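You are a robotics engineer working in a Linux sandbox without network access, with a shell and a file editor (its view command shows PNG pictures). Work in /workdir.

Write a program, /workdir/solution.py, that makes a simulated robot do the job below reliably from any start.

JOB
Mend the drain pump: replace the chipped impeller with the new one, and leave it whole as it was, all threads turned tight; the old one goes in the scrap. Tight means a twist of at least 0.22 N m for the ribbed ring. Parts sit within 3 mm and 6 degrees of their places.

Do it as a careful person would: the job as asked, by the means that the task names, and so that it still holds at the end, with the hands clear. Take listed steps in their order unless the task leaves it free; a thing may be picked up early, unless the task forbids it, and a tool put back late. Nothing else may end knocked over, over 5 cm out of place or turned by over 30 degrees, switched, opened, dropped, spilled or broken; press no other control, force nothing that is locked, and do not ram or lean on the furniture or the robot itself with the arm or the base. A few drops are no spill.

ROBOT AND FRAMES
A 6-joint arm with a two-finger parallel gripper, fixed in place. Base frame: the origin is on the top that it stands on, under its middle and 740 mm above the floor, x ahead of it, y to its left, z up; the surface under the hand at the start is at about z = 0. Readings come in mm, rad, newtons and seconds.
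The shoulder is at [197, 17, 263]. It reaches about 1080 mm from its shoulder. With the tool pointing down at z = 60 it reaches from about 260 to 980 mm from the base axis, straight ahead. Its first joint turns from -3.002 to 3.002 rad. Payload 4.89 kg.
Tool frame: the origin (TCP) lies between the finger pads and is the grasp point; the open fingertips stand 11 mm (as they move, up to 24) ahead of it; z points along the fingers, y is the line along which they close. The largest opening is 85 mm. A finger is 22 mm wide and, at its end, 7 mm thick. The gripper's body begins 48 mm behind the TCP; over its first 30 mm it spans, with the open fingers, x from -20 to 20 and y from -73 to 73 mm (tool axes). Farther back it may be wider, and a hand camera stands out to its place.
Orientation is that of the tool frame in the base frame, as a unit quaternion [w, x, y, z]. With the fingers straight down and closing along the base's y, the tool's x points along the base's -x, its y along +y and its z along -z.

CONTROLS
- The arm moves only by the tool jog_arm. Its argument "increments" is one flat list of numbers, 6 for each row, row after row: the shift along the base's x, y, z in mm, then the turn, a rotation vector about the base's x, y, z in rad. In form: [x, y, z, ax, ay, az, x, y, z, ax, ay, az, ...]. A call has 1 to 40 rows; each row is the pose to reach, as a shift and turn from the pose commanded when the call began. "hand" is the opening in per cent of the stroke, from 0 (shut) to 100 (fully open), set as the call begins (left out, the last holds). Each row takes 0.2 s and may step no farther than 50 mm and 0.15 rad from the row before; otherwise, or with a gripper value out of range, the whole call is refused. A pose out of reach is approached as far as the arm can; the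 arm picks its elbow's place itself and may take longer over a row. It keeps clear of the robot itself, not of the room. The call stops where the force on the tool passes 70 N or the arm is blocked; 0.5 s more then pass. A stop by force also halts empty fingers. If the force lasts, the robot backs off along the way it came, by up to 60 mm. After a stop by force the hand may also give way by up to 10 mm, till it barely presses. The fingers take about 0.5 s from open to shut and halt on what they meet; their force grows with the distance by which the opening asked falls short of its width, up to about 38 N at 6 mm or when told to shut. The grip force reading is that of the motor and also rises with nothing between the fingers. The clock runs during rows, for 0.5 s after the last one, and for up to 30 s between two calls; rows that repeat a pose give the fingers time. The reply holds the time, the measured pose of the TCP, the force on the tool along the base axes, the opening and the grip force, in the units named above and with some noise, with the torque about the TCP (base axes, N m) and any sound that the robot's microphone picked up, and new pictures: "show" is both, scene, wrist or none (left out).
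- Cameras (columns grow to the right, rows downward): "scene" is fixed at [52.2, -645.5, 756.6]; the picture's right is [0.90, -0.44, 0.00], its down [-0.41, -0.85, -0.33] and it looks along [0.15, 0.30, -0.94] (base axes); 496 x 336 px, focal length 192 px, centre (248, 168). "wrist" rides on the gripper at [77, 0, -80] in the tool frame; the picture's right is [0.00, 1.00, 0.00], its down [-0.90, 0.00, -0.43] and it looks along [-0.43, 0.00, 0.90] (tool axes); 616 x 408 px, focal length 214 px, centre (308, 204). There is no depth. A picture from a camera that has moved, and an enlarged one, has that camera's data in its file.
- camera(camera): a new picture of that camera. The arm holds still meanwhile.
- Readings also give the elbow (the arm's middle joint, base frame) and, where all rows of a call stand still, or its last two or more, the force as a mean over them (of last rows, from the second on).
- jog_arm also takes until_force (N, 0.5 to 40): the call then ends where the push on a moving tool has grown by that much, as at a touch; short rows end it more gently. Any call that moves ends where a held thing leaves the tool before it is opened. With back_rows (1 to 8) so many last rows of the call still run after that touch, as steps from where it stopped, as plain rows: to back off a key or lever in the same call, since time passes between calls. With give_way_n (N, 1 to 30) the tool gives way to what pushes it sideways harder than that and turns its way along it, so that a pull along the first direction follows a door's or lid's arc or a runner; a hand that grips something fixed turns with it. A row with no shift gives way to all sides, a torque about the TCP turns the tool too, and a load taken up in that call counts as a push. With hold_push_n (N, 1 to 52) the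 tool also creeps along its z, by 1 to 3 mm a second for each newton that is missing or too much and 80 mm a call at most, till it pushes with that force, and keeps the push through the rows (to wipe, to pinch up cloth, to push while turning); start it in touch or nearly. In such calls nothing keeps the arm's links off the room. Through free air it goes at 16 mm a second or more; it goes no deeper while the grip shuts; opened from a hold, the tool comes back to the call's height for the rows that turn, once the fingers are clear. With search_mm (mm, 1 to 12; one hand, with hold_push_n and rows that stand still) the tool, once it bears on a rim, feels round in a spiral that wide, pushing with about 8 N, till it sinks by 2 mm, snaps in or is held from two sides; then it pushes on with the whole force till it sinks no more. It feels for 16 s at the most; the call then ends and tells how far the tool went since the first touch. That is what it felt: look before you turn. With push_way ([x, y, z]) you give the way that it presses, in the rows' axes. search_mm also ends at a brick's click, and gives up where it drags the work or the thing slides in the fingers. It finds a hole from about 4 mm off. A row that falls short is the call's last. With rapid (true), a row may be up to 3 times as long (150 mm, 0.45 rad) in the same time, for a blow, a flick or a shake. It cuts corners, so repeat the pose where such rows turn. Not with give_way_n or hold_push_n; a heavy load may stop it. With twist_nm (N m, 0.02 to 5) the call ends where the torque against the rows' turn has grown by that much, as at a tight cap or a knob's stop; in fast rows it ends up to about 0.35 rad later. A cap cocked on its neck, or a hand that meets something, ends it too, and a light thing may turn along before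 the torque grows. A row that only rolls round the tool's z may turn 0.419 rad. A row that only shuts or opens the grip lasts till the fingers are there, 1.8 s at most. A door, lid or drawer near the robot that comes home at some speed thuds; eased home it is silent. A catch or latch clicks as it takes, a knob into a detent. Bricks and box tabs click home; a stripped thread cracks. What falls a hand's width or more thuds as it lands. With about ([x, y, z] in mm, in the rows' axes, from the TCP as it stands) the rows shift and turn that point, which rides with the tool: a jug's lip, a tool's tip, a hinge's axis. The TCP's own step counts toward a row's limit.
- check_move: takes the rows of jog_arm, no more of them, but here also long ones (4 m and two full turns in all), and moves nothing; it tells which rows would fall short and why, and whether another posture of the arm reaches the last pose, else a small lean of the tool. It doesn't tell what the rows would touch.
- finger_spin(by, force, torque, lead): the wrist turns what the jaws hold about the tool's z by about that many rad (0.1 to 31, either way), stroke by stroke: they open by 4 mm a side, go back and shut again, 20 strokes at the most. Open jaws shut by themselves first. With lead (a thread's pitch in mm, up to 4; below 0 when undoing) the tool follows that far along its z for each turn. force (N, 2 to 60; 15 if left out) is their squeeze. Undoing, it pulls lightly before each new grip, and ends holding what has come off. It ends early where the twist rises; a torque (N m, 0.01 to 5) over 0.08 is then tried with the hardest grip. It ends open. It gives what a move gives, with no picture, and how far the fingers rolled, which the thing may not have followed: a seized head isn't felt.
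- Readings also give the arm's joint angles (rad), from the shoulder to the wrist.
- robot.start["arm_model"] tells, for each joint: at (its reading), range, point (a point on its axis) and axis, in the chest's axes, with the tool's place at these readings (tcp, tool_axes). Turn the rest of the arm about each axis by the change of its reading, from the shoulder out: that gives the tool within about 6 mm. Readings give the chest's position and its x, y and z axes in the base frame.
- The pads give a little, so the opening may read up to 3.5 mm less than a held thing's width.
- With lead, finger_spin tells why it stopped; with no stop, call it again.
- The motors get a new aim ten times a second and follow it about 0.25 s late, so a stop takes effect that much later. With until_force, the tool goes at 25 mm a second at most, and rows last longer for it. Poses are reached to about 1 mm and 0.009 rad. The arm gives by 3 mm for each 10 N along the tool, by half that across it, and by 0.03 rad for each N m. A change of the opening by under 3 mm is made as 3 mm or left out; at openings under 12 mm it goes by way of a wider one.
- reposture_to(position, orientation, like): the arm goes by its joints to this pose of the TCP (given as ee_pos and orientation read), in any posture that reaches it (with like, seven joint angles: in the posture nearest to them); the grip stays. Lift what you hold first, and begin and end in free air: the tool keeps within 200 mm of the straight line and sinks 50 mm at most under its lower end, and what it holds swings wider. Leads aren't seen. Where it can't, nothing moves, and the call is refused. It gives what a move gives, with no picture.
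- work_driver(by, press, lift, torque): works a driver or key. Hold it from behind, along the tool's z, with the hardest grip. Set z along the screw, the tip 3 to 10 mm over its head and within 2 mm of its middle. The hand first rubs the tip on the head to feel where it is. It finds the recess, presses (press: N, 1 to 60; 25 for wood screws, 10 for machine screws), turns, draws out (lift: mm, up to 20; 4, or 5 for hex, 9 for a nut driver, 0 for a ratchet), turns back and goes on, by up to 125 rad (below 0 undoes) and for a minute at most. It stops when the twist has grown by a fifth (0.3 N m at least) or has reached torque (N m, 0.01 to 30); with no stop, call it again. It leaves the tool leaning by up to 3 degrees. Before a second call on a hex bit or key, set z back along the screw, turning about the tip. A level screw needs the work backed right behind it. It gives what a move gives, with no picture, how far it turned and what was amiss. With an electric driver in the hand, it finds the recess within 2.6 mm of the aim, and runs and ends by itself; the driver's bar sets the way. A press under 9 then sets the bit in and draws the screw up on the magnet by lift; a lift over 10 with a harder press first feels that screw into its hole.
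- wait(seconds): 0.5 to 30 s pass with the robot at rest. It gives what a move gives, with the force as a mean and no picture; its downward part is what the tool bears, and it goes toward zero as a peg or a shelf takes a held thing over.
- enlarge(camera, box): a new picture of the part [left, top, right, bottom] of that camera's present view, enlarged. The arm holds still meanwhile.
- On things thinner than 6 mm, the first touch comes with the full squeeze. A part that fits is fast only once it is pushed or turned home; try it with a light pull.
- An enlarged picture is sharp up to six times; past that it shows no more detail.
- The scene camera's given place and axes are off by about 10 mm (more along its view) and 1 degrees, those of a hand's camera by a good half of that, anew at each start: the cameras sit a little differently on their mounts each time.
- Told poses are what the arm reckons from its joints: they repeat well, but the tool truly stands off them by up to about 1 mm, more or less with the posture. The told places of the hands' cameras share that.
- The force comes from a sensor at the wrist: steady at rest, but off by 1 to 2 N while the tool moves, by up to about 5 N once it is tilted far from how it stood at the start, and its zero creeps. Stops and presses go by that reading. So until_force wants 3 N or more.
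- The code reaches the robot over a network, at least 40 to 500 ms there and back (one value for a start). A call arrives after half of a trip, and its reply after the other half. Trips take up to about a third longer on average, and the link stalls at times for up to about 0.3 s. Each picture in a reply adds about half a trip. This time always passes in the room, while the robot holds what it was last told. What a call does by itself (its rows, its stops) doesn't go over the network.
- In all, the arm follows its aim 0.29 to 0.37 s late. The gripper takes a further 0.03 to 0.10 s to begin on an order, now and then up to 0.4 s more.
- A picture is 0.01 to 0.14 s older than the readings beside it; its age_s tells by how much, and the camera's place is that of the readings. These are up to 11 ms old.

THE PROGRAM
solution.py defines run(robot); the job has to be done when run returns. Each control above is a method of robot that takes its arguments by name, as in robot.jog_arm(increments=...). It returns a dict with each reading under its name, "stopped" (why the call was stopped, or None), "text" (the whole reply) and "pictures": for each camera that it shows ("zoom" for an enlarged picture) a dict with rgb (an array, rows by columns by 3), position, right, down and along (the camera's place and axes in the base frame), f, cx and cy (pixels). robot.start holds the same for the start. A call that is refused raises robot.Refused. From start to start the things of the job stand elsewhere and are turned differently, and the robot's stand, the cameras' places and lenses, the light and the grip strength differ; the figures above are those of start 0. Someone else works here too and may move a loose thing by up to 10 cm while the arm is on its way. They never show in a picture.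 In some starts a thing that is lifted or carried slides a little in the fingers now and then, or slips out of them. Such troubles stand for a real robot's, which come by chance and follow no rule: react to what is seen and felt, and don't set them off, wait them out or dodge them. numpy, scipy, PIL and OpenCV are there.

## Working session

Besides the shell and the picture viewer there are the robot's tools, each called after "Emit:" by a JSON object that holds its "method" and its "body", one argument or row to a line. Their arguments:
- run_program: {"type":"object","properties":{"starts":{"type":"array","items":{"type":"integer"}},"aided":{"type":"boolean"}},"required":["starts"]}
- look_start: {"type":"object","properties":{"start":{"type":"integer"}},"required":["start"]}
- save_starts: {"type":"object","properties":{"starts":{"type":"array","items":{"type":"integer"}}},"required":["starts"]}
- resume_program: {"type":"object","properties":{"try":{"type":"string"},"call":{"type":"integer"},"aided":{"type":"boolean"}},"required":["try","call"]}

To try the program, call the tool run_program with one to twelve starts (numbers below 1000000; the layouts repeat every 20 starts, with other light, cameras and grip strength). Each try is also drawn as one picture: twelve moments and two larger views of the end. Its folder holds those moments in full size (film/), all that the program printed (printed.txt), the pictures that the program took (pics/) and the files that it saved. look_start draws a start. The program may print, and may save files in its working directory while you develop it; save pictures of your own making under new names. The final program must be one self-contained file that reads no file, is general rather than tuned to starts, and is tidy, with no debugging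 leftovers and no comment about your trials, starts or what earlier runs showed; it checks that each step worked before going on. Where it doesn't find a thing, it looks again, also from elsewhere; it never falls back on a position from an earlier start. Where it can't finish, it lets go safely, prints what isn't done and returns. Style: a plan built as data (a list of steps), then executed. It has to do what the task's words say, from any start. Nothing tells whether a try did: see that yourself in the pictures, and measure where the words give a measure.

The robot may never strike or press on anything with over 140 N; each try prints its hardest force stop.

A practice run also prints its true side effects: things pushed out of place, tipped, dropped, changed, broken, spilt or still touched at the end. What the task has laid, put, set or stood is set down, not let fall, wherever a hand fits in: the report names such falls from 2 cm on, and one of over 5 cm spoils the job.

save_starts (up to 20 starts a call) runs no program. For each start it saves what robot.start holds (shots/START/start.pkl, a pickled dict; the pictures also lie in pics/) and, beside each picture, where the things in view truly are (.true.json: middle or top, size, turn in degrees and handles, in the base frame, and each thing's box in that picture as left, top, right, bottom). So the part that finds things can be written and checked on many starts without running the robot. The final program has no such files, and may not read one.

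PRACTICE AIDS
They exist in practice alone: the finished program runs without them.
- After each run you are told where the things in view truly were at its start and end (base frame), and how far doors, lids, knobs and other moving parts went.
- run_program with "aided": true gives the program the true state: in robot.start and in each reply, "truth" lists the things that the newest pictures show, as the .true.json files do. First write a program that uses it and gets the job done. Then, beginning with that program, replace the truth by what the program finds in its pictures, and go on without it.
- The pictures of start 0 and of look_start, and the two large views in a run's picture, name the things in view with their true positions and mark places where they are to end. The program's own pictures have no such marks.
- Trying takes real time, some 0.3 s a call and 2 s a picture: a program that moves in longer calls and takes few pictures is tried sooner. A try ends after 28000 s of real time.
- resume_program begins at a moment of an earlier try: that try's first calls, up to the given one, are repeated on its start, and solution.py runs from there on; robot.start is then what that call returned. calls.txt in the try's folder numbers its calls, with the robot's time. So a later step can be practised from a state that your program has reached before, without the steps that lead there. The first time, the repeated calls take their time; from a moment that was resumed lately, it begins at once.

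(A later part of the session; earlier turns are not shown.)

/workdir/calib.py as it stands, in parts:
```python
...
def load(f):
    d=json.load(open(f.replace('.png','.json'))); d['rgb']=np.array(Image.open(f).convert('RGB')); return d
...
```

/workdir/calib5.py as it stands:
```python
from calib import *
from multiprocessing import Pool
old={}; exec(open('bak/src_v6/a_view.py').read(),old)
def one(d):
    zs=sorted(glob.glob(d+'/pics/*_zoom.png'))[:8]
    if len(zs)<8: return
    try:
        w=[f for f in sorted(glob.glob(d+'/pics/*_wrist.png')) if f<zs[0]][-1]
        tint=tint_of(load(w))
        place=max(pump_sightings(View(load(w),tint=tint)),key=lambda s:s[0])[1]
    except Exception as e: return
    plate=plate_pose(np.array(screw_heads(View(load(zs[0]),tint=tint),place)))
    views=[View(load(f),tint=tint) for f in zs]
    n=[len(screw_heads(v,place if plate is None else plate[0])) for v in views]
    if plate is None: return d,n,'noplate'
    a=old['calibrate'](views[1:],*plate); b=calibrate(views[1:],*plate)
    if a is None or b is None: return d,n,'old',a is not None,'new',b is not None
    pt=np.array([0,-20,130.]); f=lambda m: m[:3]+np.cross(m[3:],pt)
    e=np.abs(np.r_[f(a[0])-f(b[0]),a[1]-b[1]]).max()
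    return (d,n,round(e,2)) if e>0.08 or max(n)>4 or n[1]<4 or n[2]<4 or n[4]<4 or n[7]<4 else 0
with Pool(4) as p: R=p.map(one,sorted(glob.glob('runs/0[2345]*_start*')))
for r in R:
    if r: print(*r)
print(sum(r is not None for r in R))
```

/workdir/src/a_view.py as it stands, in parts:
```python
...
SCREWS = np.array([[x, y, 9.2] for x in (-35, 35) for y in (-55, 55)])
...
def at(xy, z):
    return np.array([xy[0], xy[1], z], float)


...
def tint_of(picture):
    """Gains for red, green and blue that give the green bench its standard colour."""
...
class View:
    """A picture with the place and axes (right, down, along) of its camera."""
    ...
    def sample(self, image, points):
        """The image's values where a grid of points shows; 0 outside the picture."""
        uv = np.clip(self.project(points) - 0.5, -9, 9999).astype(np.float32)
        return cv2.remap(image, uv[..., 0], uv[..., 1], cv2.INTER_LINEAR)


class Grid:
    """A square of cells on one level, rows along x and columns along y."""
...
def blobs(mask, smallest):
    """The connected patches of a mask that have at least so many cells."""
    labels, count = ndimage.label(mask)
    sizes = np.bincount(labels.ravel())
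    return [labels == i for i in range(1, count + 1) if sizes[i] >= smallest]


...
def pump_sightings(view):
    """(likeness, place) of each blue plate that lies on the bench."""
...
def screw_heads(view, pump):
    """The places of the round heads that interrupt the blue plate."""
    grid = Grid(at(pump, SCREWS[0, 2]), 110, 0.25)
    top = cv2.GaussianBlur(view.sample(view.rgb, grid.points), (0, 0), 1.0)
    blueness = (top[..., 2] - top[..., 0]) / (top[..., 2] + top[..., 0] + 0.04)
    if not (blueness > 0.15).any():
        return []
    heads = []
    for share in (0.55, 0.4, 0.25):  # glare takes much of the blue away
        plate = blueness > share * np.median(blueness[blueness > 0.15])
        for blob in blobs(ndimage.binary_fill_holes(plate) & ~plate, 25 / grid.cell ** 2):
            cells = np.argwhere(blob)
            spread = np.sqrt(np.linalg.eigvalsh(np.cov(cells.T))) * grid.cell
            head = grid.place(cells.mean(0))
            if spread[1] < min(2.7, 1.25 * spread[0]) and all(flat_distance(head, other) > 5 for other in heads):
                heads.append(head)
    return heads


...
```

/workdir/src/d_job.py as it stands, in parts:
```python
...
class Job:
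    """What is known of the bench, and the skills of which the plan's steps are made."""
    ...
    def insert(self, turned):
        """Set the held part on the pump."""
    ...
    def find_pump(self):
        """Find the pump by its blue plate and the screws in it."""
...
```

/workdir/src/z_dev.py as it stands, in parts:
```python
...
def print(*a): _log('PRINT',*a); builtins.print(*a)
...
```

View /tmp/m.png

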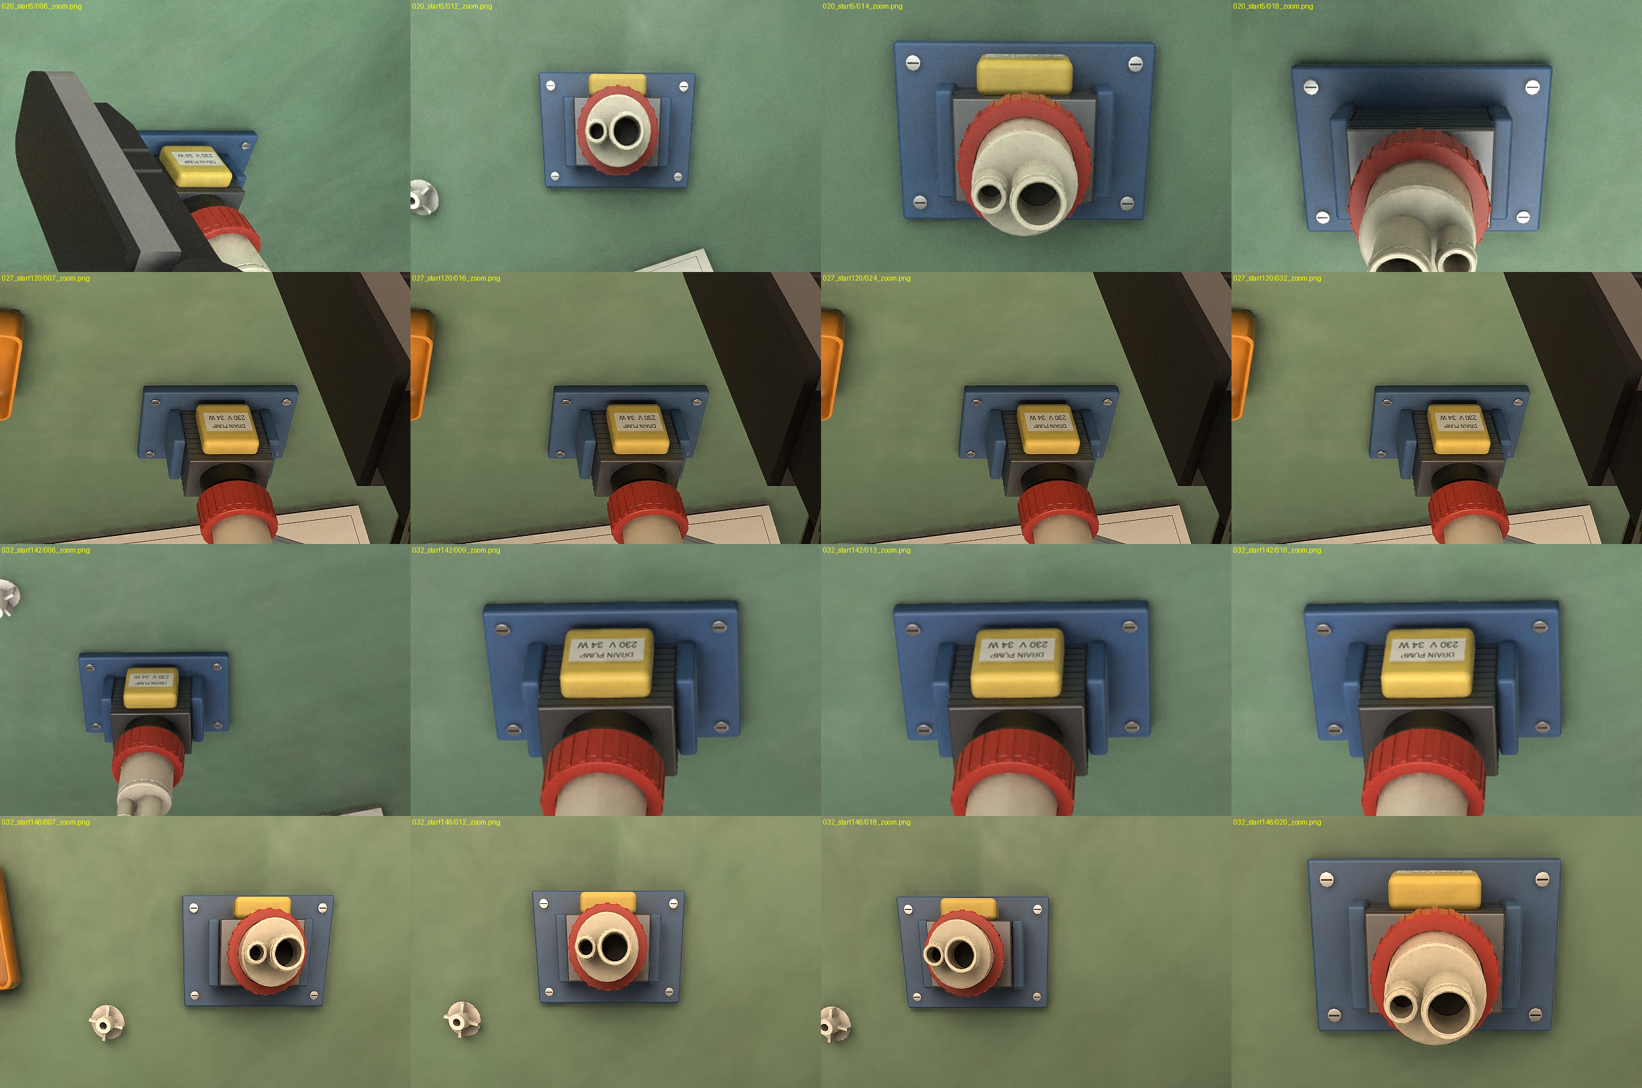

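```bash
cd /workdir && cat > /tmp/t.py <<'EOF'
import sys; sys.path.insert(0,'/workdir')
from calib import *
d='runs/032_start146'
ims=[]
for z,w in (('007','005'),('012','011'),('018','017')):
    tint=tint_of(load(f'{d}/pics/{w}_wrist.png')); place=max(pump_sightings(View(load(f'{d}/pics/{w}_wrist.png'),tint=tint)),key=lambda s:s[0])[1]
    view=View(load(f'{d}/pics/{z}_zoom.png'),tint=tint)
    grid = Grid(at(place, SCREWS[0, 2]), 110, 0.25)
    top = cv2.GaussianBlur(view.sample(view.rgb, grid.points), (0, 0), 1.0)
    blueness = (top[..., 2] - top[..., 0]) / (top[..., 2] + top[..., 0] + 0.04)
    m=np.median(blueness[blueness > 0.15]); print(tint,m)
    for share in (0.7,0.55,0.4,0.25):
        plate = blueness > share*m
        o=[]
        for blob in blobs(ndimage.binary_fill_holes(plate) & ~plate, 10 / grid.cell ** 2):
            cells=np.argwhere(blob); o.append((round(blob.sum()/16),np.round(np.sqrt(np.linalg.eigvalsh(np.cov(cells.T)))*.25,2).tolist()))
        print(z,share,o)
EOF
python3 /tmp/t.py; cat mk.sh
```

```text
[0.89134745 1.04508196 1.1609911 ] 0.2030819
007 0.7 [(60, [2.16, 2.21]), (55, [2.05, 2.12]), (57, [2.08, 2.17]), (53, [2.02, 2.09])]
007 0.55 [(5013, [19.67, 20.58]), (43, [1.76, 1.97]), (31, [1.27, 2.08]), (52, [2.0, 2.07]), (47, [1.87, 2.03])]
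007 0.4 [(4965, [19.62, 20.45]), (28, [1.45, 1.72]), (13, [0.73, 1.52]), (46, [1.87, 1.97]), (39, [1.66, 1.9])]
007 0.25 [(4930, [19.54, 20.38]), (11, [0.66, 1.4]), (36, [1.6, 1.83]), (30, [1.5, 1.6])]
[0.88355545 1.03658536 1.15060973] 0.19782588
012 0.7 [(59, [2.14, 2.2]), (56, [2.08, 2.14]), (56, [2.09, 2.14]), (53, [2.02, 2.1])]
012 0.55 [(43, [1.71, 2.06]), (29, [1.29, 1.97]), (51, [1.98, 2.04]), (46, [1.82, 2.04])]
012 0.4 [(27, [1.25, 1.85]), (19, [1.16, 1.44]), (46, [1.89, 1.93]), (39, [1.62, 1.93])]
012 0.25 [(4764, [19.16, 20.15]), (19, [1.02, 1.51]), (35, [1.68, 1.7]), (28, [1.46, 1.55])]
[0.90548612 1.0625     1.18006801] 0.19955143
018 0.7 [(60, [2.17, 2.22]), (57, [2.11, 2.14]), (56, [2.09, 2.14]), (54, [2.02, 2.11])]
018 0.55 [(5029, [19.76, 20.56]), (50, [1.98, 2.07]), (48, [1.95, 2.0]), (51, [1.98, 2.05]), (49, [1.94, 2.02])]
018 0.4 [(4981, [19.67, 20.46]), (31, [1.52, 1.73]), (25, [1.2, 1.73]), (46, [1.88, 1.95]), (41, [1.67, 1.96])]
018 0.25 [(4941, [19.57, 20.4]), (20, [1.15, 1.41]), (12, [0.7, 1.44]), (37, [1.67, 1.79]), (30, [1.47, 1.62])]
#!/bin/sh
cd /workdir; cat src/a_view.py src/b_parts.py src/c_hand.py src/d_job.py "$@" > solution.py; python3 -c "import ast;ast.parse(open('solution.py').read())"; wc -l solution.py
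```

```bash
cd /workdir && sed -i 's/for share in (0.55, 0.4, 0.25):  # glare takes much of the blue away/for share in (0.6, 0.75, 0.4, 0.25):  # glare and colour casts shift the contrast/' src/a_view.py && python3 calib5.py && cat > src/y_mount.py <<'EOF'


# dev: mis-tell the hand camera's place by a large offset, and run only the first steps
import random as _r
class _Robot:
    def __init__(s, robot):
        s._r=robot; s.Refused=robot.Refused
        rng=np.random.default_rng(int(abs(robot.start['ee_pos'][0]*10+robot.start['pictures']['wrist']['rgb'].sum()))%100000)
        s.off=rng.choice([-1,1],3)*[14,14,6]
        s.start=s.fix(robot.start)
    def fix(s,reply):
        if isinstance(reply,dict):
            for k,p in (reply.get('pictures') or {}).items():
                if k!='scene':
                    p['position']=(np.array(p['position'])-np.stack([p['right'],p['down'],p['along']],1)@s.off).tolist()
        return reply
    def __getattr__(s,n):
        f=getattr(s._r,n)
        return lambda **k: s.fix(f(**k))
def run(robot):
    robot=_Robot(robot); job=Job(robot)
    global calibrate
    c=calibrate
    def calibrate(*a):
        r=c(*a); print('cal',None if r is None else (np.round(r[0][:3]-robot.off,1).tolist(),np.round(r[1][:2],1).tolist())); return r
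    job.find_pump(); print('off',robot.off,'t',job.hand.reading['time'])
EOF
./mk.sh src/y_mount.py
```

```text
runs/020_start5 [1, 4, 4, 4, 4, 4, 3, 3] noplate
runs/027_start120 [3, 3, 3, 3, 3, 3, 4, 4] old True new False
runs/032_start142 [4, 4, 4, 4, 4, 4, 4, 4] old False new False
runs/032_start143 [4, 4, 4, 4, 4, 3, 3, 4] 0.08
runs/032_start146 [4, 4, 4, 4, 4, 4, 4, 3] 0.09
runs/052_start3018 [4, 4, 3, 4, 4, 3, 3, 4] 0.06
runs/052_start3019 [4, 4, 4, 4, 4, 3, 3, 4] 0.13
runs/053_start3004 [4, 4, 4, 2, 4, 3, 3, 4] old False new True
runs/053_start3006 [4, 4, 4, 4, 4, 3, 3, 4] 0.11
147
1401 solution.py
```

Emit:
{"method": "run_program", "body": {
  "starts": [3004,3019,146,122,142,120]
}}

```text
start 3004: the program ran to its end; ended at 28 s after 24 calls; force stops 0; side effects: none; picture: runs/054_start3004/film.png
truly, at the start (base frame, mm): new impeller middle [215.0, -543.0, 12.0], turned 112.0 degrees; pump housing middle [305.0, -450.0, 111.0], turned -90.0 degrees; ribbed ring middle [305.0, -450.0, 76.0], turned -90.0 degrees; scrap top [355.0, -724.0, 4.0], turned 14.0 degrees
truly, at the end (base frame, mm): new impeller middle [215.0, -543.0, 12.0], turned 112.0 degrees; pump housing middle [305.0, -450.0, 111.0], turned -90.0 degrees; ribbed ring middle [305.0, -450.0, 76.0], turned -90.0 degrees; scrap top [355.0, -724.0, 4.0], turned 14.0 degrees; drain pump leaflet middle [551.0, -381.0, 133.0], turned -72.0 degrees; scrap tray middle [355.0, -724.0, 13.0], turned 14.0 degrees
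cal ([5.6, -12.7, -6.9], [305.3, -451.4])
cal ([4.1, -12.0, -6.8], [305.0, -451.2])
off [ 14 -14   6] t 27.4

start 3019: the program ran to its end; ended at 25 s after 24 calls; force stops 0; side effects: none; picture: runs/054_start3019/film.png
truly, at the start (base frame, mm): new impeller middle [292.0, -641.0, 12.0], turned 18.0 degrees; pump housing middle [205.0, -500.0, 111.0], turned -90.0 degrees; ribbed ring middle [205.0, -500.0, 76.0], turned -90.0 degrees; scrap top [150.0, -706.0, 4.0], turned 84.0 degrees; drain pump leaflet middle [515.0, -612.0, 133.0], turned -105.0 degrees
truly, at the end (base frame, mm): new impeller middle [292.0, -641.0, 12.0], turned 18.0 degrees; pump housing middle [205.0, -500.0, 111.0], turned -90.0 degrees; ribbed ring middle [205.0, -500.0, 76.0], turned -90.0 degrees; scrap top [150.0, -706.0, 4.0], turned 84.0 degrees; scrap tray middle [150.0, -706.0, 13.0], turned 84.0 degrees; drain pump leaflet middle [515.0, -612.0, 133.0], turned -105.0 degrees
cal ([-2.6, 2.2, -10.7], [204.8, -501.5])
cal ([-1.7, 1.8, -10.1], [205.0, -501.3])
off [-14  14  -6] t 25.1

start 146: the program ran to its end; ended at 32 s after 25 calls; force stops 0; side effects: none; picture: runs/054_start146/film.png
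truly, at the start (base frame, mm): new impeller middle [365.0, -739.0, 12.0], turned 166.0 degrees; pump housing middle [305.0, -600.0, 111.0], turned -90.0 degrees; ribbed ring middle [305.0, -600.0, 76.0], turned -90.0 degrees; scrap top [284.0, -884.0, 4.0], turned -90.0 degrees; drain pump leaflet middle [576.0, -493.0, 133.0], turned -79.0 degrees
truly, at the end (base frame, mm): new impeller middle [365.0, -739.0, 12.0], turned 166.0 degrees; pump housing middle [305.0, -600.0, 111.0], turned -90.0 degrees; ribbed ring middle [305.0, -600.0, 76.0], turned -90.0 degrees; scrap top [284.0, -884.0, 4.0], turned -90.0 degrees; drain pump leaflet middle [576.0, -493.0, 133.0], turned -79.0 degrees; scrap tray middle [284.0, -884.0, 13.0], turned -90.0 degrees
cal ([-0.8, 3.6, -9.7], [304.8, -600.2])
cal ([-3.1, 2.2, -9.7], [304.7, -600.1])
off [-14  14   6] t 31.7

start 122: the program ran to its end; ended at 34 s after 25 calls; force stops 0; side effects: none; picture: runs/054_start122/film.png
truly, at the start (base frame, mm): new impeller middle [96.0, -674.0, 12.0], turned -58.0 degrees; pump housing middle [205.0, -550.0, 111.0], turned -90.0 degrees; ribbed ring middle [205.0, -550.0, 76.0], turned -90.0 degrees; scrap top [209.0, -831.0, 4.0], turned -121.0 degrees; drain pump leaflet middle [503.0, -517.0, 133.0], turned -75.0 degrees
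truly, at the end (base frame, mm): new impeller middle [96.0, -674.0, 12.0], turned -58.0 degrees; pump housing middle [205.0, -550.0, 111.0], turned -90.0 degrees; ribbed ring middle [205.0, -550.0, 76.0], turned -90.0 degrees; scrap top [209.0, -831.0, 4.0], turned -121.0 degrees; drain pump leaflet middle [503.0, -517.0, 133.0], turned -75.0 degrees; scrap tray middle [209.0, -831.0, 13.0], turned -121.0 degrees
cal ([-0.5, -2.8, -7.5], [204.6, -551.1])
cal ([-2.2, -0.8, -6.8], [204.9, -550.9])
off [ 14 -14   6] t 33.0

start 142: the program ran to its end; ended at 30 s after 24 calls; force stops 0; side effects: none; picture: runs/054_start142/film.png
truly, at the start (base frame, mm): new impeller middle [96.0, -674.0, 12.0], turned -58.0 degrees; pump housing middle [205.0, -550.0, 111.0], turned -90.0 degrees; ribbed ring middle [205.0, -550.0, 76.0], turned -90.0 degrees; scrap top [209.0, -831.0, 4.0], turned -121.0 degrees
truly, at the end (base frame, mm): new impeller middle [96.0, -674.0, 12.0], turned -58.0 degrees; pump housing middle [205.0, -550.0, 111.0], turned -90.0 degrees; ribbed ring middle [205.0, -550.0, 76.0], turned -90.0 degrees; scrap top [209.0, -831.0, 4.0], turned -121.0 degrees; drain pump leaflet middle [503.0, -517.0, 133.0], turned -75.0 degrees; scrap tray middle [209.0, -831.0, 13.0], turned -121.0 degrees
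cal ([5.6, -4.8, -1.3], [205.1, -549.9])
cal ([5.0, -4.5, -0.8], [205.1, -549.9])
off [-14 -14  -6] t 29.5

start 120: the program ran to its end; ended at 33 s after 26 calls; force stops 0; side effects: none; picture: runs/054_start120/film.png
truly, at the start (base frame, mm): new impeller middle [295.0, -825.0, 12.0], turned -141.0 degrees; pump housing middle [255.0, -600.0, 111.0], turned -90.0 degrees; ribbed ring middle [255.0, -600.0, 76.0], turned -90.0 degrees; scrap top [161.0, -838.0, 4.0], turned -97.0 degrees
truly, at the end (base frame, mm): new impeller middle [295.0, -825.0, 12.0], turned -141.0 degrees; pump housing middle [255.0, -600.0, 111.0], turned -90.0 degrees; ribbed ring middle [255.0, -600.0, 76.0], turned -90.0 degrees; scrap top [161.0, -838.0, 4.0], turned -97.0 degrees; drain pump leaflet middle [516.0, -635.0, 133.0], turned -78.0 degrees; scrap tray middle [161.0, -838.0, 13.0], turned -97.0 degrees
cal ([4.8, -0.0, 8.2], [254.6, -599.5])
cal ([5.0, -0.6, 8.6], [254.6, -599.4])
off [14 14 -6] t 32.6
```

```bash
cd /workdir && ./mk.sh && awk 'length>120' solution.py | wc -l && python3 -m pyflakes solution.py 2>&1 | head; md5sum solution.py
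```

```text
1375 solution.py
0
python3.13: No module named pyflakes
3ec91faae9fe193b560cc0c18c17068d  solution.py
```

Emit:
{"method": "run_program", "body": {
  "starts": [3004,4000,4001,4002,4003,4004,4005,4006,4007,4008,4009,4010]
}}

```text
start 3004: the program ran to its end; ended at 632 s after 328 calls; force stops 0; side effects: none; picture: runs/055_start3004/film.png
truly, at the start (base frame, mm): new impeller middle [215.0, -543.0, 12.0], turned 112.0 degrees; pump housing middle [305.0, -450.0, 111.0], turned -90.0 degrees; ribbed ring middle [305.0, -450.0, 76.0], turned -90.0 degrees; scrap top [355.0, -724.0, 4.0], turned 14.0 degrees
truly, at the end (base frame, mm): pump housing middle [305.0, -450.0, 111.0], turned -91.0 degrees; ribbed ring middle [305.0, -450.0, 76.0], turned -149.0 degrees; chipped impeller middle [355.0, -725.0, 16.0], turned -78.0 degrees; scrap top [355.0, -724.0, 4.0], turned 14.0 degrees; drain pump leaflet middle [551.0, -381.0, 133.0], turned -72.0 degrees; scrap tray middle [355.0, -724.0, 13.0], turned 14.0 degrees
Setback: stopped in row 8: the held thing left the tool; the commanded pose is now the measured one
The pump is mended.

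start 4000: the program ran to its end; ended at 528 s after 274 calls; force stops 0; side effects: none; picture: runs/055_start4000/film.png
truly, at the start (base frame, mm): new impeller middle [295.0, -825.0, 12.0], turned -141.0 degrees; pump housing middle [255.0, -600.0, 111.0], turned -90.0 degrees; ribbed ring middle [255.0, -600.0, 76.0], turned -90.0 degrees; scrap top [161.0, -838.0, 4.0], turned -97.0 degrees
truly, at the end (base frame, mm): pump housing middle [255.0, -600.0, 111.0], turned -90.0 degrees; ribbed ring middle [255.0, -600.0, 76.0], turned -167.0 degrees; chipped impeller middle [162.0, -837.0, 16.0], turned -30.0 degrees; scrap top [161.0, -838.0, 4.0], turned -97.0 degrees; drain pump leaflet middle [516.0, -635.0, 133.0], turned -78.0 degrees; scrap tray middle [161.0, -838.0, 13.0], turned -97.0 degrees
The pump is mended.

start 4001: the program ran to its end; ended at 534 s after 275 calls; force stops 0; side effects: none; picture: runs/055_start4001/film.png
truly, at the start (base frame, mm): new impeller middle [198.0, -656.0, 12.0], turned 72.0 degrees; pump housing middle [305.0, -550.0, 111.0], turned -90.0 degrees; ribbed ring middle [305.0, -550.0, 76.0], turned -90.0 degrees; scrap top [353.0, -783.0, 4.0], turned -91.0 degrees; drain pump leaflet middle [580.0, -674.0, 133.0], turned -103.0 degrees; scrap tray middle [353.0, -783.0, 13.0], turned -91.0 degrees
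truly, at the end (base frame, mm): pump housing middle [304.0, -550.0, 111.0], turned -90.0 degrees; ribbed ring middle [305.0, -550.0, 76.0], turned -152.0 degrees; chipped impeller middle [355.0, -781.0, 16.0], turned -179.0 degrees; scrap top [353.0, -783.0, 4.0], turned -91.0 degrees; drain pump leaflet middle [580.0, -674.0, 133.0], turned -103.0 degrees; scrap tray middle [353.0, -783.0, 13.0], turned -91.0 degrees
The pump is mended.

start 4002: the program ran to its end; ended at 585 s after 309 calls; force stops 0; side effects: none; picture: runs/055_start4002/film.png
truly, at the start (base frame, mm): new impeller middle [96.0, -674.0, 12.0], turned -58.0 degrees; pump housing middle [205.0, -550.0, 111.0], turned -90.0 degrees; ribbed ring middle [205.0, -550.0, 76.0], turned -90.0 degrees; scrap top [209.0, -831.0, 4.0], turned -121.0 degrees
truly, at the end (base frame, mm): pump housing middle [205.0, -550.0, 111.0], turned -91.0 degrees; ribbed ring middle [205.0, -550.0, 76.0], turned -153.0 degrees; chipped impeller middle [210.0, -831.0, 16.0], turned -30.0 degrees; scrap top [209.0, -831.0, 4.0], turned -121.0 degrees; drain pump leaflet middle [503.0, -517.0, 133.0], turned -75.0 degrees; scrap tray middle [209.0, -831.0, 13.0], turned -121.0 degrees
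The pump is mended.

start 4003: the program ran to its end; ended at 518 s after 262 calls; force stops 0; side effects: none; picture: runs/055_start4003/film.png
truly, at the start (base frame, mm): new impeller middle [149.0, -558.0, 12.0], turned 122.0 degrees; pump housing middle [255.0, -500.0, 111.0], turned -90.0 degrees; ribbed ring middle [255.0, -500.0, 76.0], turned -90.0 degrees; scrap top [119.0, -666.0, 4.0], turned -165.0 degrees; drain pump leaflet middle [534.0, -632.0, 133.0], turned -69.0 degrees
truly, at the end (base frame, mm): pump housing middle [254.0, -500.0, 111.0], turned -89.0 degrees; ribbed ring middle [255.0, -500.0, 76.0], turned -154.0 degrees; chipped impeller middle [118.0, -666.0, 16.0], turned -59.0 degrees; scrap top [119.0, -666.0, 4.0], turned -165.0 degrees; scrap tray middle [119.0, -666.0, 13.0], turned -165.0 degrees; drain pump leaflet middle [534.0, -632.0, 133.0], turned -69.0 degrees
The pump is mended.

start 4004: the program ran to its end; ended at 525 s after 294 calls; force stops 0; side effects: none; picture: runs/055_start4004/film.png
truly, at the start (base frame, mm): new impeller middle [215.0, -543.0, 12.0], turned 112.0 degrees; pump housing middle [305.0, -450.0, 111.0], turned -90.0 degrees; ribbed ring middle [305.0, -450.0, 76.0], turned -90.0 degrees; scrap top [355.0, -724.0, 4.0], turned 14.0 degrees; drain pump leaflet middle [551.0, -381.0, 133.0], turned -72.0 degrees; scrap tray middle [355.0, -724.0, 13.0], turned 14.0 degrees
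truly, at the end (base frame, mm): pump housing middle [305.0, -450.0, 111.0], turned -91.0 degrees; ribbed ring middle [305.0, -450.0, 76.0], turned -149.0 degrees; chipped impeller middle [354.0, -724.0, 16.0], turned -90.0 degrees; scrap top [355.0, -724.0, 4.0], turned 14.0 degrees; drain pump leaflet middle [551.0, -381.0, 133.0], turned -72.0 degrees; scrap tray middle [355.0, -724.0, 13.0], turned 14.0 degrees
The pump is mended.

start 4005: the program ran to its end; ended at 542 s after 268 calls; force stops 0; side effects: none; picture: runs/055_start4005/film.png
truly, at the start (base frame, mm): new impeller middle [310.0, -581.0, 12.0], turned -139.0 degrees; pump housing middle [255.0, -400.0, 111.0], turned -90.0 degrees; ribbed ring middle [255.0, -400.0, 76.0], turned -90.0 degrees; scrap top [247.0, -761.0, 4.0], turned -97.0 degrees; drain pump leaflet middle [515.0, -481.0, 133.0], turned -71.0 degrees
truly, at the end (base frame, mm): pump housing middle [254.0, -400.0, 111.0], turned -90.0 degrees; ribbed ring middle [255.0, -400.0, 76.0], turned -153.0 degrees; chipped impeller middle [246.0, -762.0, 16.0], turned 171.0 degrees; scrap top [247.0, -761.0, 4.0], turned -97.0 degrees; drain pump leaflet middle [515.0, -481.0, 133.0], turned -71.0 degrees
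The pump is mended.

start 4006: the program ran to its end; ended at 543 s after 283 calls; force stops 0; side effects: none; picture: runs/055_start4006/film.png
truly, at the start (base frame, mm): new impeller middle [365.0, -739.0, 12.0], turned 166.0 degrees; pump housing middle [305.0, -600.0, 111.0], turned -90.0 degrees; ribbed ring middle [305.0, -600.0, 76.0], turned -90.0 degrees; scrap top [284.0, -884.0, 4.0], turned -90.0 degrees; drain pump leaflet middle [576.0, -493.0, 133.0], turned -79.0 degrees
truly, at the end (base frame, mm): pump housing middle [305.0, -600.0, 111.0], turned -89.0 degrees; ribbed ring middle [305.0, -600.0, 76.0], turned -149.0 degrees; chipped impeller middle [283.0, -887.0, 16.0], turned -180.0 degrees; scrap top [284.0, -884.0, 4.0], turned -90.0 degrees; drain pump leaflet middle [576.0, -493.0, 133.0], turned -79.0 degrees; scrap tray middle [284.0, -884.0, 13.0], turned -90.0 degrees
The pump is mended.

start 4007: the program ran to its end; ended at 521 s after 261 calls; force stops 0; side effects: none; picture: runs/055_start4007/film.png
truly, at the start (base frame, mm): new impeller middle [320.0, -348.0, 12.0], turned 179.0 degrees; pump housing middle [255.0, -450.0, 111.0], turned -90.0 degrees; ribbed ring middle [255.0, -450.0, 76.0], turned -90.0 degrees; scrap top [214.0, -785.0, 4.0], turned -90.0 degrees; drain pump leaflet middle [502.0, -441.0, 133.0], turned -95.0 degrees
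truly, at the end (base frame, mm): pump housing middle [254.0, -450.0, 111.0], turned -90.0 degrees; ribbed ring middle [255.0, -450.0, 76.0], turned -151.0 degrees; chipped impeller middle [214.0, -784.0, 16.0], turned -119.0 degrees; scrap top [214.0, -785.0, 4.0], turned -90.0 degrees; drain pump leaflet middle [502.0, -441.0, 133.0], turned -95.0 degrees
The pump is mended.

start 4008: the program ran to its end; ended at 535 s after 259 calls; force stops 0; side effects: none; picture: runs/055_start4008/film.png
truly, at the start (base frame, mm): pump housing middle [305.0, -500.0, 111.0], turned -90.0 degrees; ribbed ring middle [305.0, -500.0, 76.0], turned -90.0 degrees; scrap top [311.0, -762.0, 4.0], turned -98.0 degrees; drain pump leaflet middle [575.0, -602.0, 133.0], turned -110.0 degrees
truly, at the end (base frame, mm): pump housing middle [306.0, -500.0, 111.0], turned -90.0 degrees; ribbed ring middle [305.0, -500.0, 76.0], turned -152.0 degrees; chipped impeller middle [312.0, -762.0, 16.0], turned 177.0 degrees; scrap top [311.0, -762.0, 4.0], turned -98.0 degrees; drain pump leaflet middle [575.0, -602.0, 133.0], turned -110.0 degrees; scrap tray middle [311.0, -762.0, 13.0], turned -98.0 degrees
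The pump is mended.

start 4009: the program ran to its end; ended at 535 s after 275 calls; force stops 0; side effects: none; picture: runs/055_start4009/film.png
truly, at the start (base frame, mm): new impeller middle [278.0, -713.0, 12.0], turned -153.0 degrees; pump housing middle [255.0, -550.0, 111.0], turned -90.0 degrees; ribbed ring middle [255.0, -550.0, 76.0], turned -90.0 degrees; scrap top [263.0, -884.0, 4.0], turned -94.0 degrees
truly, at the end (base frame, mm): pump housing middle [255.0, -550.0, 111.0], turned -91.0 degrees; ribbed ring middle [255.0, -550.0, 76.0], turned -151.0 degrees; chipped impeller middle [262.0, -884.0, 16.0], turned -119.0 degrees; scrap top [263.0, -884.0, 4.0], turned -94.0 degrees; drain pump leaflet middle [538.0, -668.0, 133.0], turned -104.0 degrees
Setback: stopped in row 19: the held thing left the tool; the commanded pose is now the measured one
The pump is mended.

start 4010: the program ran to its end; ended at 547 s after 269 calls; force stops 0; side effects: none; picture: runs/055_start4010/film.png
truly, at the start (base frame, mm): new impeller middle [157.0, -589.0, 12.0], turned -3.0 degrees; pump housing middle [305.0, -450.0, 111.0], turned -90.0 degrees; ribbed ring middle [305.0, -450.0, 76.0], turned -90.0 degrees; scrap top [236.0, -790.0, 4.0], turned -83.0 degrees
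truly, at the end (base frame, mm): pump housing middle [305.0, -450.0, 111.0], turned -89.0 degrees; ribbed ring middle [305.0, -450.0, 76.0], turned -149.0 degrees; chipped impeller middle [235.0, -790.0, 16.0], turned -170.0 degrees; scrap top [236.0, -790.0, 4.0], turned -83.0 degrees; drain pump leaflet middle [564.0, -441.0, 133.0], turned -80.0 degrees
The pump is mended.
```

```bash
cd /workdir && cp solution.py bak/solution_final2.py && rm -rf bak/src_v7 && cp -r src bak/src_v7
```

```text
(no output)
```

Emit:
{"method": "run_program", "body": {
  "starts": [4011,4012,4013,4014,4015,4016,4017,4018,4019,4020,4021,4022]
}}

```text
start 4011: the program ran to its end; ended at 549 s after 275 calls; force stops 0; side effects: none; picture: runs/056_start4011/film.png
truly, at the start (base frame, mm): new impeller middle [426.0, -552.0, 12.0], turned 150.0 degrees; pump housing middle [305.0, -500.0, 111.0], turned -90.0 degrees; ribbed ring middle [305.0, -500.0, 76.0], turned -90.0 degrees; scrap top [362.0, -854.0, 4.0], turned -68.0 degrees
truly, at the end (base frame, mm): pump housing middle [304.0, -500.0, 111.0], turned -91.0 degrees; ribbed ring middle [305.0, -500.0, 76.0], turned -151.0 degrees; chipped impeller middle [362.0, -855.0, 16.0], turned -149.0 degrees; scrap top [362.0, -854.0, 4.0], turned -68.0 degrees; drain pump leaflet middle [594.0, -531.0, 133.0], turned -85.0 degrees
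The pump is mended.

start 4012: the program ran to its end; ended at 519 s after 265 calls; force stops 0; side effects: none; picture: runs/056_start4012/film.png
truly, at the start (base frame, mm): new impeller middle [205.0, -536.0, 12.0], turned -145.0 degrees; pump housing middle [305.0, -550.0, 111.0], turned -90.0 degrees; ribbed ring middle [305.0, -550.0, 76.0], turned -90.0 degrees; scrap top [261.0, -769.0, 4.0], turned -26.0 degrees; scrap tray middle [261.0, -769.0, 13.0], turned -26.0 degrees
truly, at the end (base frame, mm): pump housing middle [305.0, -550.0, 111.0], turned -91.0 degrees; ribbed ring middle [305.0, -550.0, 76.0], turned -150.0 degrees; chipped impeller middle [260.0, -770.0, 16.0], turned -120.0 degrees; scrap top [261.0, -769.0, 4.0], turned -26.0 degrees; scrap tray middle [261.0, -769.0, 13.0], turned -26.0 degrees; drain pump leaflet middle [660.0, -578.0, 133.0], turned -89.0 degrees
The pump is mended.

start 4013: the program ran to its end; ended at 555 s after 269 calls; force stops 0; side effects: none; picture: runs/056_start4013/film.png
truly, at the start (base frame, mm): new impeller middle [392.0, -487.0, 12.0], turned 10.0 degrees; pump housing middle [305.0, -500.0, 111.0], turned -90.0 degrees; ribbed ring middle [305.0, -500.0, 76.0], turned -90.0 degrees; scrap top [204.0, -740.0, 4.0], turned -130.0 degrees; drain pump leaflet middle [643.0, -562.0, 133.0], turned -93.0 degrees
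truly, at the end (base frame, mm): pump housing middle [305.0, -500.0, 111.0], turned -90.0 degrees; ribbed ring middle [305.0, -500.0, 76.0], turned -155.0 degrees; chipped impeller middle [204.0, -740.0, 16.0], turned -17.0 degrees; scrap top [204.0, -740.0, 4.0], turned -130.0 degrees; drain pump leaflet middle [643.0, -562.0, 133.0], turned -93.0 degrees; scrap tray middle [204.0, -740.0, 13.0], turned -130.0 degrees
The pump is mended.

start 4014: the program ran to its end; ended at 589 s after 311 calls; force stops 0; side effects: none; picture: runs/056_start4014/film.png
truly, at the start (base frame, mm): new impeller middle [287.0, -562.0, 12.0], turned -59.0 degrees; pump housing middle [255.0, -450.0, 111.0], turned -90.0 degrees; ribbed ring middle [255.0, -450.0, 76.0], turned -90.0 degrees; scrap top [196.0, -718.0, 4.0], turned -51.0 degrees; drain pump leaflet middle [487.0, -543.0, 133.0], turned -105.0 degrees
truly, at the end (base frame, mm): pump housing middle [254.0, -450.0, 111.0], turned -90.0 degrees; ribbed ring middle [255.0, -450.0, 76.0], turned -151.0 degrees; chipped impeller middle [197.0, -717.0, 16.0], turned -105.0 degrees; scrap top [196.0, -718.0, 4.0], turned -51.0 degrees; drain pump leaflet middle [487.0, -543.0, 133.0], turned -105.0 degrees; scrap tray middle [196.0, -718.0, 13.0], turned -51.0 degrees
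Setback: the chipped impeller does not show in the tray
The pump is mended.

start 4015: the program ran to its end; ended at 545 s after 271 calls; force stops 0; side effects: none; picture: runs/056_start4015/film.png
truly, at the start (base frame, mm): new impeller middle [143.0, -657.0, 12.0], turned 141.0 degrees; pump housing middle [255.0, -600.0, 111.0], turned -90.0 degrees; ribbed ring middle [255.0, -600.0, 76.0], turned -90.0 degrees; scrap top [104.0, -826.0, 4.0], turned -146.0 degrees; scrap tray middle [104.0, -826.0, 13.0], turned -146.0 degrees
truly, at the end (base frame, mm): pump housing middle [256.0, -600.0, 111.0], turned -89.0 degrees; ribbed ring middle [255.0, -600.0, 76.0], turned -153.0 degrees; chipped impeller middle [104.0, -826.0, 16.0], turned -59.0 degrees; scrap top [104.0, -826.0, 4.0], turned -146.0 degrees; drain pump leaflet middle [475.0, -578.0, 133.0], turned -106.0 degrees; scrap tray middle [104.0, -826.0, 13.0], turned -146.0 degrees
The pump is mended.

start 4016: the program ran to its end; ended at 584 s after 289 calls; force stops 0; side effects: none; picture: runs/056_start4016/film.png
truly, at the start (base frame, mm): new impeller middle [103.0, -763.0, 12.0], turned -179.0 degrees; pump housing middle [205.0, -600.0, 111.0], turned -90.0 degrees; ribbed ring middle [205.0, -600.0, 76.0], turned -90.0 degrees; scrap top [246.0, -842.0, 4.0], turned -114.0 degrees
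truly, at the end (base frame, mm): pump housing middle [205.0, -600.0, 111.0], turned -90.0 degrees; ribbed ring middle [205.0, -600.0, 76.0], turned -155.0 degrees; chipped impeller middle [246.0, -841.0, 16.0], turned -180.0 degrees; scrap top [246.0, -842.0, 4.0], turned -114.0 degrees; drain pump leaflet middle [493.0, -706.0, 133.0], turned -98.0 degrees; scrap tray middle [246.0, -842.0, 13.0], turned -114.0 degrees
The pump is mended.

start 4017: the program ran to its end; ended at 560 s after 276 calls; force stops 0; side effects: none; picture: runs/056_start4017/film.png
truly, at the start (base frame, mm): new impeller middle [109.0, -587.0, 12.0], turned 133.0 degrees; pump housing middle [255.0, -500.0, 111.0], turned -90.0 degrees; ribbed ring middle [255.0, -500.0, 76.0], turned -90.0 degrees; scrap top [306.0, -844.0, 4.0], turned -99.0 degrees; drain pump leaflet middle [487.0, -482.0, 133.0], turned -73.0 degrees
truly, at the end (base frame, mm): pump housing middle [255.0, -501.0, 111.0], turned -90.0 degrees; ribbed ring middle [255.0, -500.0, 76.0], turned -153.0 degrees; chipped impeller middle [307.0, -843.0, 16.0], turned -180.0 degrees; scrap top [306.0, -844.0, 4.0], turned -99.0 degrees; drain pump leaflet middle [487.0, -482.0, 133.0], turned -73.0 degrees
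The pump is mended.

start 4018: the program ran to its end; ended at 651 s after 318 calls; force stops 0; side effects: none; picture: runs/056_start4018/film.png
truly, at the start (base frame, mm): new impeller middle [128.0, -577.0, 12.0], turned -105.0 degrees; pump housing middle [255.0, -500.0, 111.0], turned -90.0 degrees; ribbed ring middle [255.0, -500.0, 76.0], turned -90.0 degrees; scrap top [246.0, -741.0, 4.0], turned 125.0 degrees
truly, at the end (base frame, mm): pump housing middle [255.0, -500.0, 111.0], turned -91.0 degrees; ribbed ring middle [255.0, -500.0, 76.0], turned 151.0 degrees; chipped impeller middle [245.0, -741.0, 16.0], turned -148.0 degrees; scrap top [246.0, -741.0, 4.0], turned 125.0 degrees; drain pump leaflet middle [522.0, -412.0, 133.0], turned -85.0 degrees; scrap tray middle [246.0, -741.0, 13.0], turned 125.0 degrees
Setback: stopped in row 5: the held thing left the tool; the commanded pose is now the measured one
The pump is mended.

start 4019: the program ran to its end; ended at 646 s after 322 calls; force stops 0; side effects: none; picture: runs/056_start4019/film.png
truly, at the start (base frame, mm): new impeller middle [292.0, -641.0, 12.0], turned 18.0 degrees; pump housing middle [205.0, -500.0, 111.0], turned -90.0 degrees; ribbed ring middle [205.0, -500.0, 76.0], turned -90.0 degrees; scrap top [150.0, -706.0, 4.0], turned 84.0 degrees; scrap tray middle [150.0, -706.0, 13.0], turned 84.0 degrees
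truly, at the end (base frame, mm): pump housing middle [205.0, -500.0, 111.0], turned -90.0 degrees; ribbed ring middle [205.0, -500.0, 76.0], turned -153.0 degrees; chipped impeller middle [151.0, -706.0, 16.0], turned 178.0 degrees; scrap top [150.0, -706.0, 4.0], turned 84.0 degrees; scrap tray middle [150.0, -706.0, 13.0], turned 84.0 degrees; drain pump leaflet middle [515.0, -612.0, 133.0], turned -105.0 degrees
The pump is mended.

start 4020: the program ran to its end; ended at 556 s after 278 calls; force stops 0; side effects: none; picture: runs/056_start4020/film.png
truly, at the start (base frame, mm): new impeller middle [295.0, -825.0, 12.0], turned -141.0 degrees; pump housing middle [255.0, -600.0, 111.0], turned -90.0 degrees; ribbed ring middle [255.0, -600.0, 76.0], turned -90.0 degrees; scrap top [161.0, -838.0, 4.0], turned -97.0 degrees; drain pump leaflet middle [516.0, -635.0, 133.0], turned -78.0 degrees
truly, at the end (base frame, mm): pump housing middle [255.0, -600.0, 111.0], turned -89.0 degrees; ribbed ring middle [255.0, -600.0, 76.0], turned -153.0 degrees; chipped impeller middle [160.0, -839.0, 16.0], turned -180.0 degrees; scrap top [161.0, -838.0, 4.0], turned -97.0 degrees; drain pump leaflet middle [516.0, -635.0, 133.0], turned -78.0 degrees; scrap tray middle [161.0, -838.0, 13.0], turned -97.0 degrees
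The pump is mended.

start 4021: the program ran to its end; ended at 550 s after 261 calls; force stops 0; side effects: none; picture: runs/056_start4021/film.png
truly, at the start (base frame, mm): new impeller middle [198.0, -656.0, 12.0], turned 72.0 degrees; pump housing middle [305.0, -550.0, 111.0], turned -90.0 degrees; ribbed ring middle [305.0, -550.0, 76.0], turned -90.0 degrees; scrap top [353.0, -783.0, 4.0], turned -91.0 degrees
truly, at the end (base frame, mm): pump housing middle [305.0, -550.0, 111.0], turned -90.0 degrees; ribbed ring middle [305.0, -550.0, 76.0], turned -151.0 degrees; chipped impeller middle [355.0, -783.0, 16.0], turned -179.0 degrees; scrap top [353.0, -783.0, 4.0], turned -91.0 degrees; drain pump leaflet middle [580.0, -674.0, 133.0], turned -103.0 degrees; scrap tray middle [353.0, -783.0, 13.0], turned -91.0 degrees
The pump is mended.

start 4022: the program ran to its end; ended at 577 s after 285 calls; force stops 0; side effects: none; picture: runs/056_start4022/film.png
truly, at the start (base frame, mm): new impeller middle [96.0, -674.0, 12.0], turned -58.0 degrees; pump housing middle [205.0, -550.0, 111.0], turned -90.0 degrees; ribbed ring middle [205.0, -550.0, 76.0], turned -90.0 degrees; scrap top [209.0, -831.0, 4.0], turned -121.0 degrees
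truly, at the end (base frame, mm): pump housing middle [205.0, -550.0, 111.0], turned -89.0 degrees; ribbed ring middle [205.0, -550.0, 76.0], turned -153.0 degrees; chipped impeller middle [210.0, -831.0, 16.0], turned -29.0 degrees; scrap top [209.0, -831.0, 4.0], turned -121.0 degrees; drain pump leaflet middle [503.0, -517.0, 133.0], turned -75.0 degrees; scrap tray middle [209.0, -831.0, 13.0], turned -121.0 degrees
The pump is mended.
```

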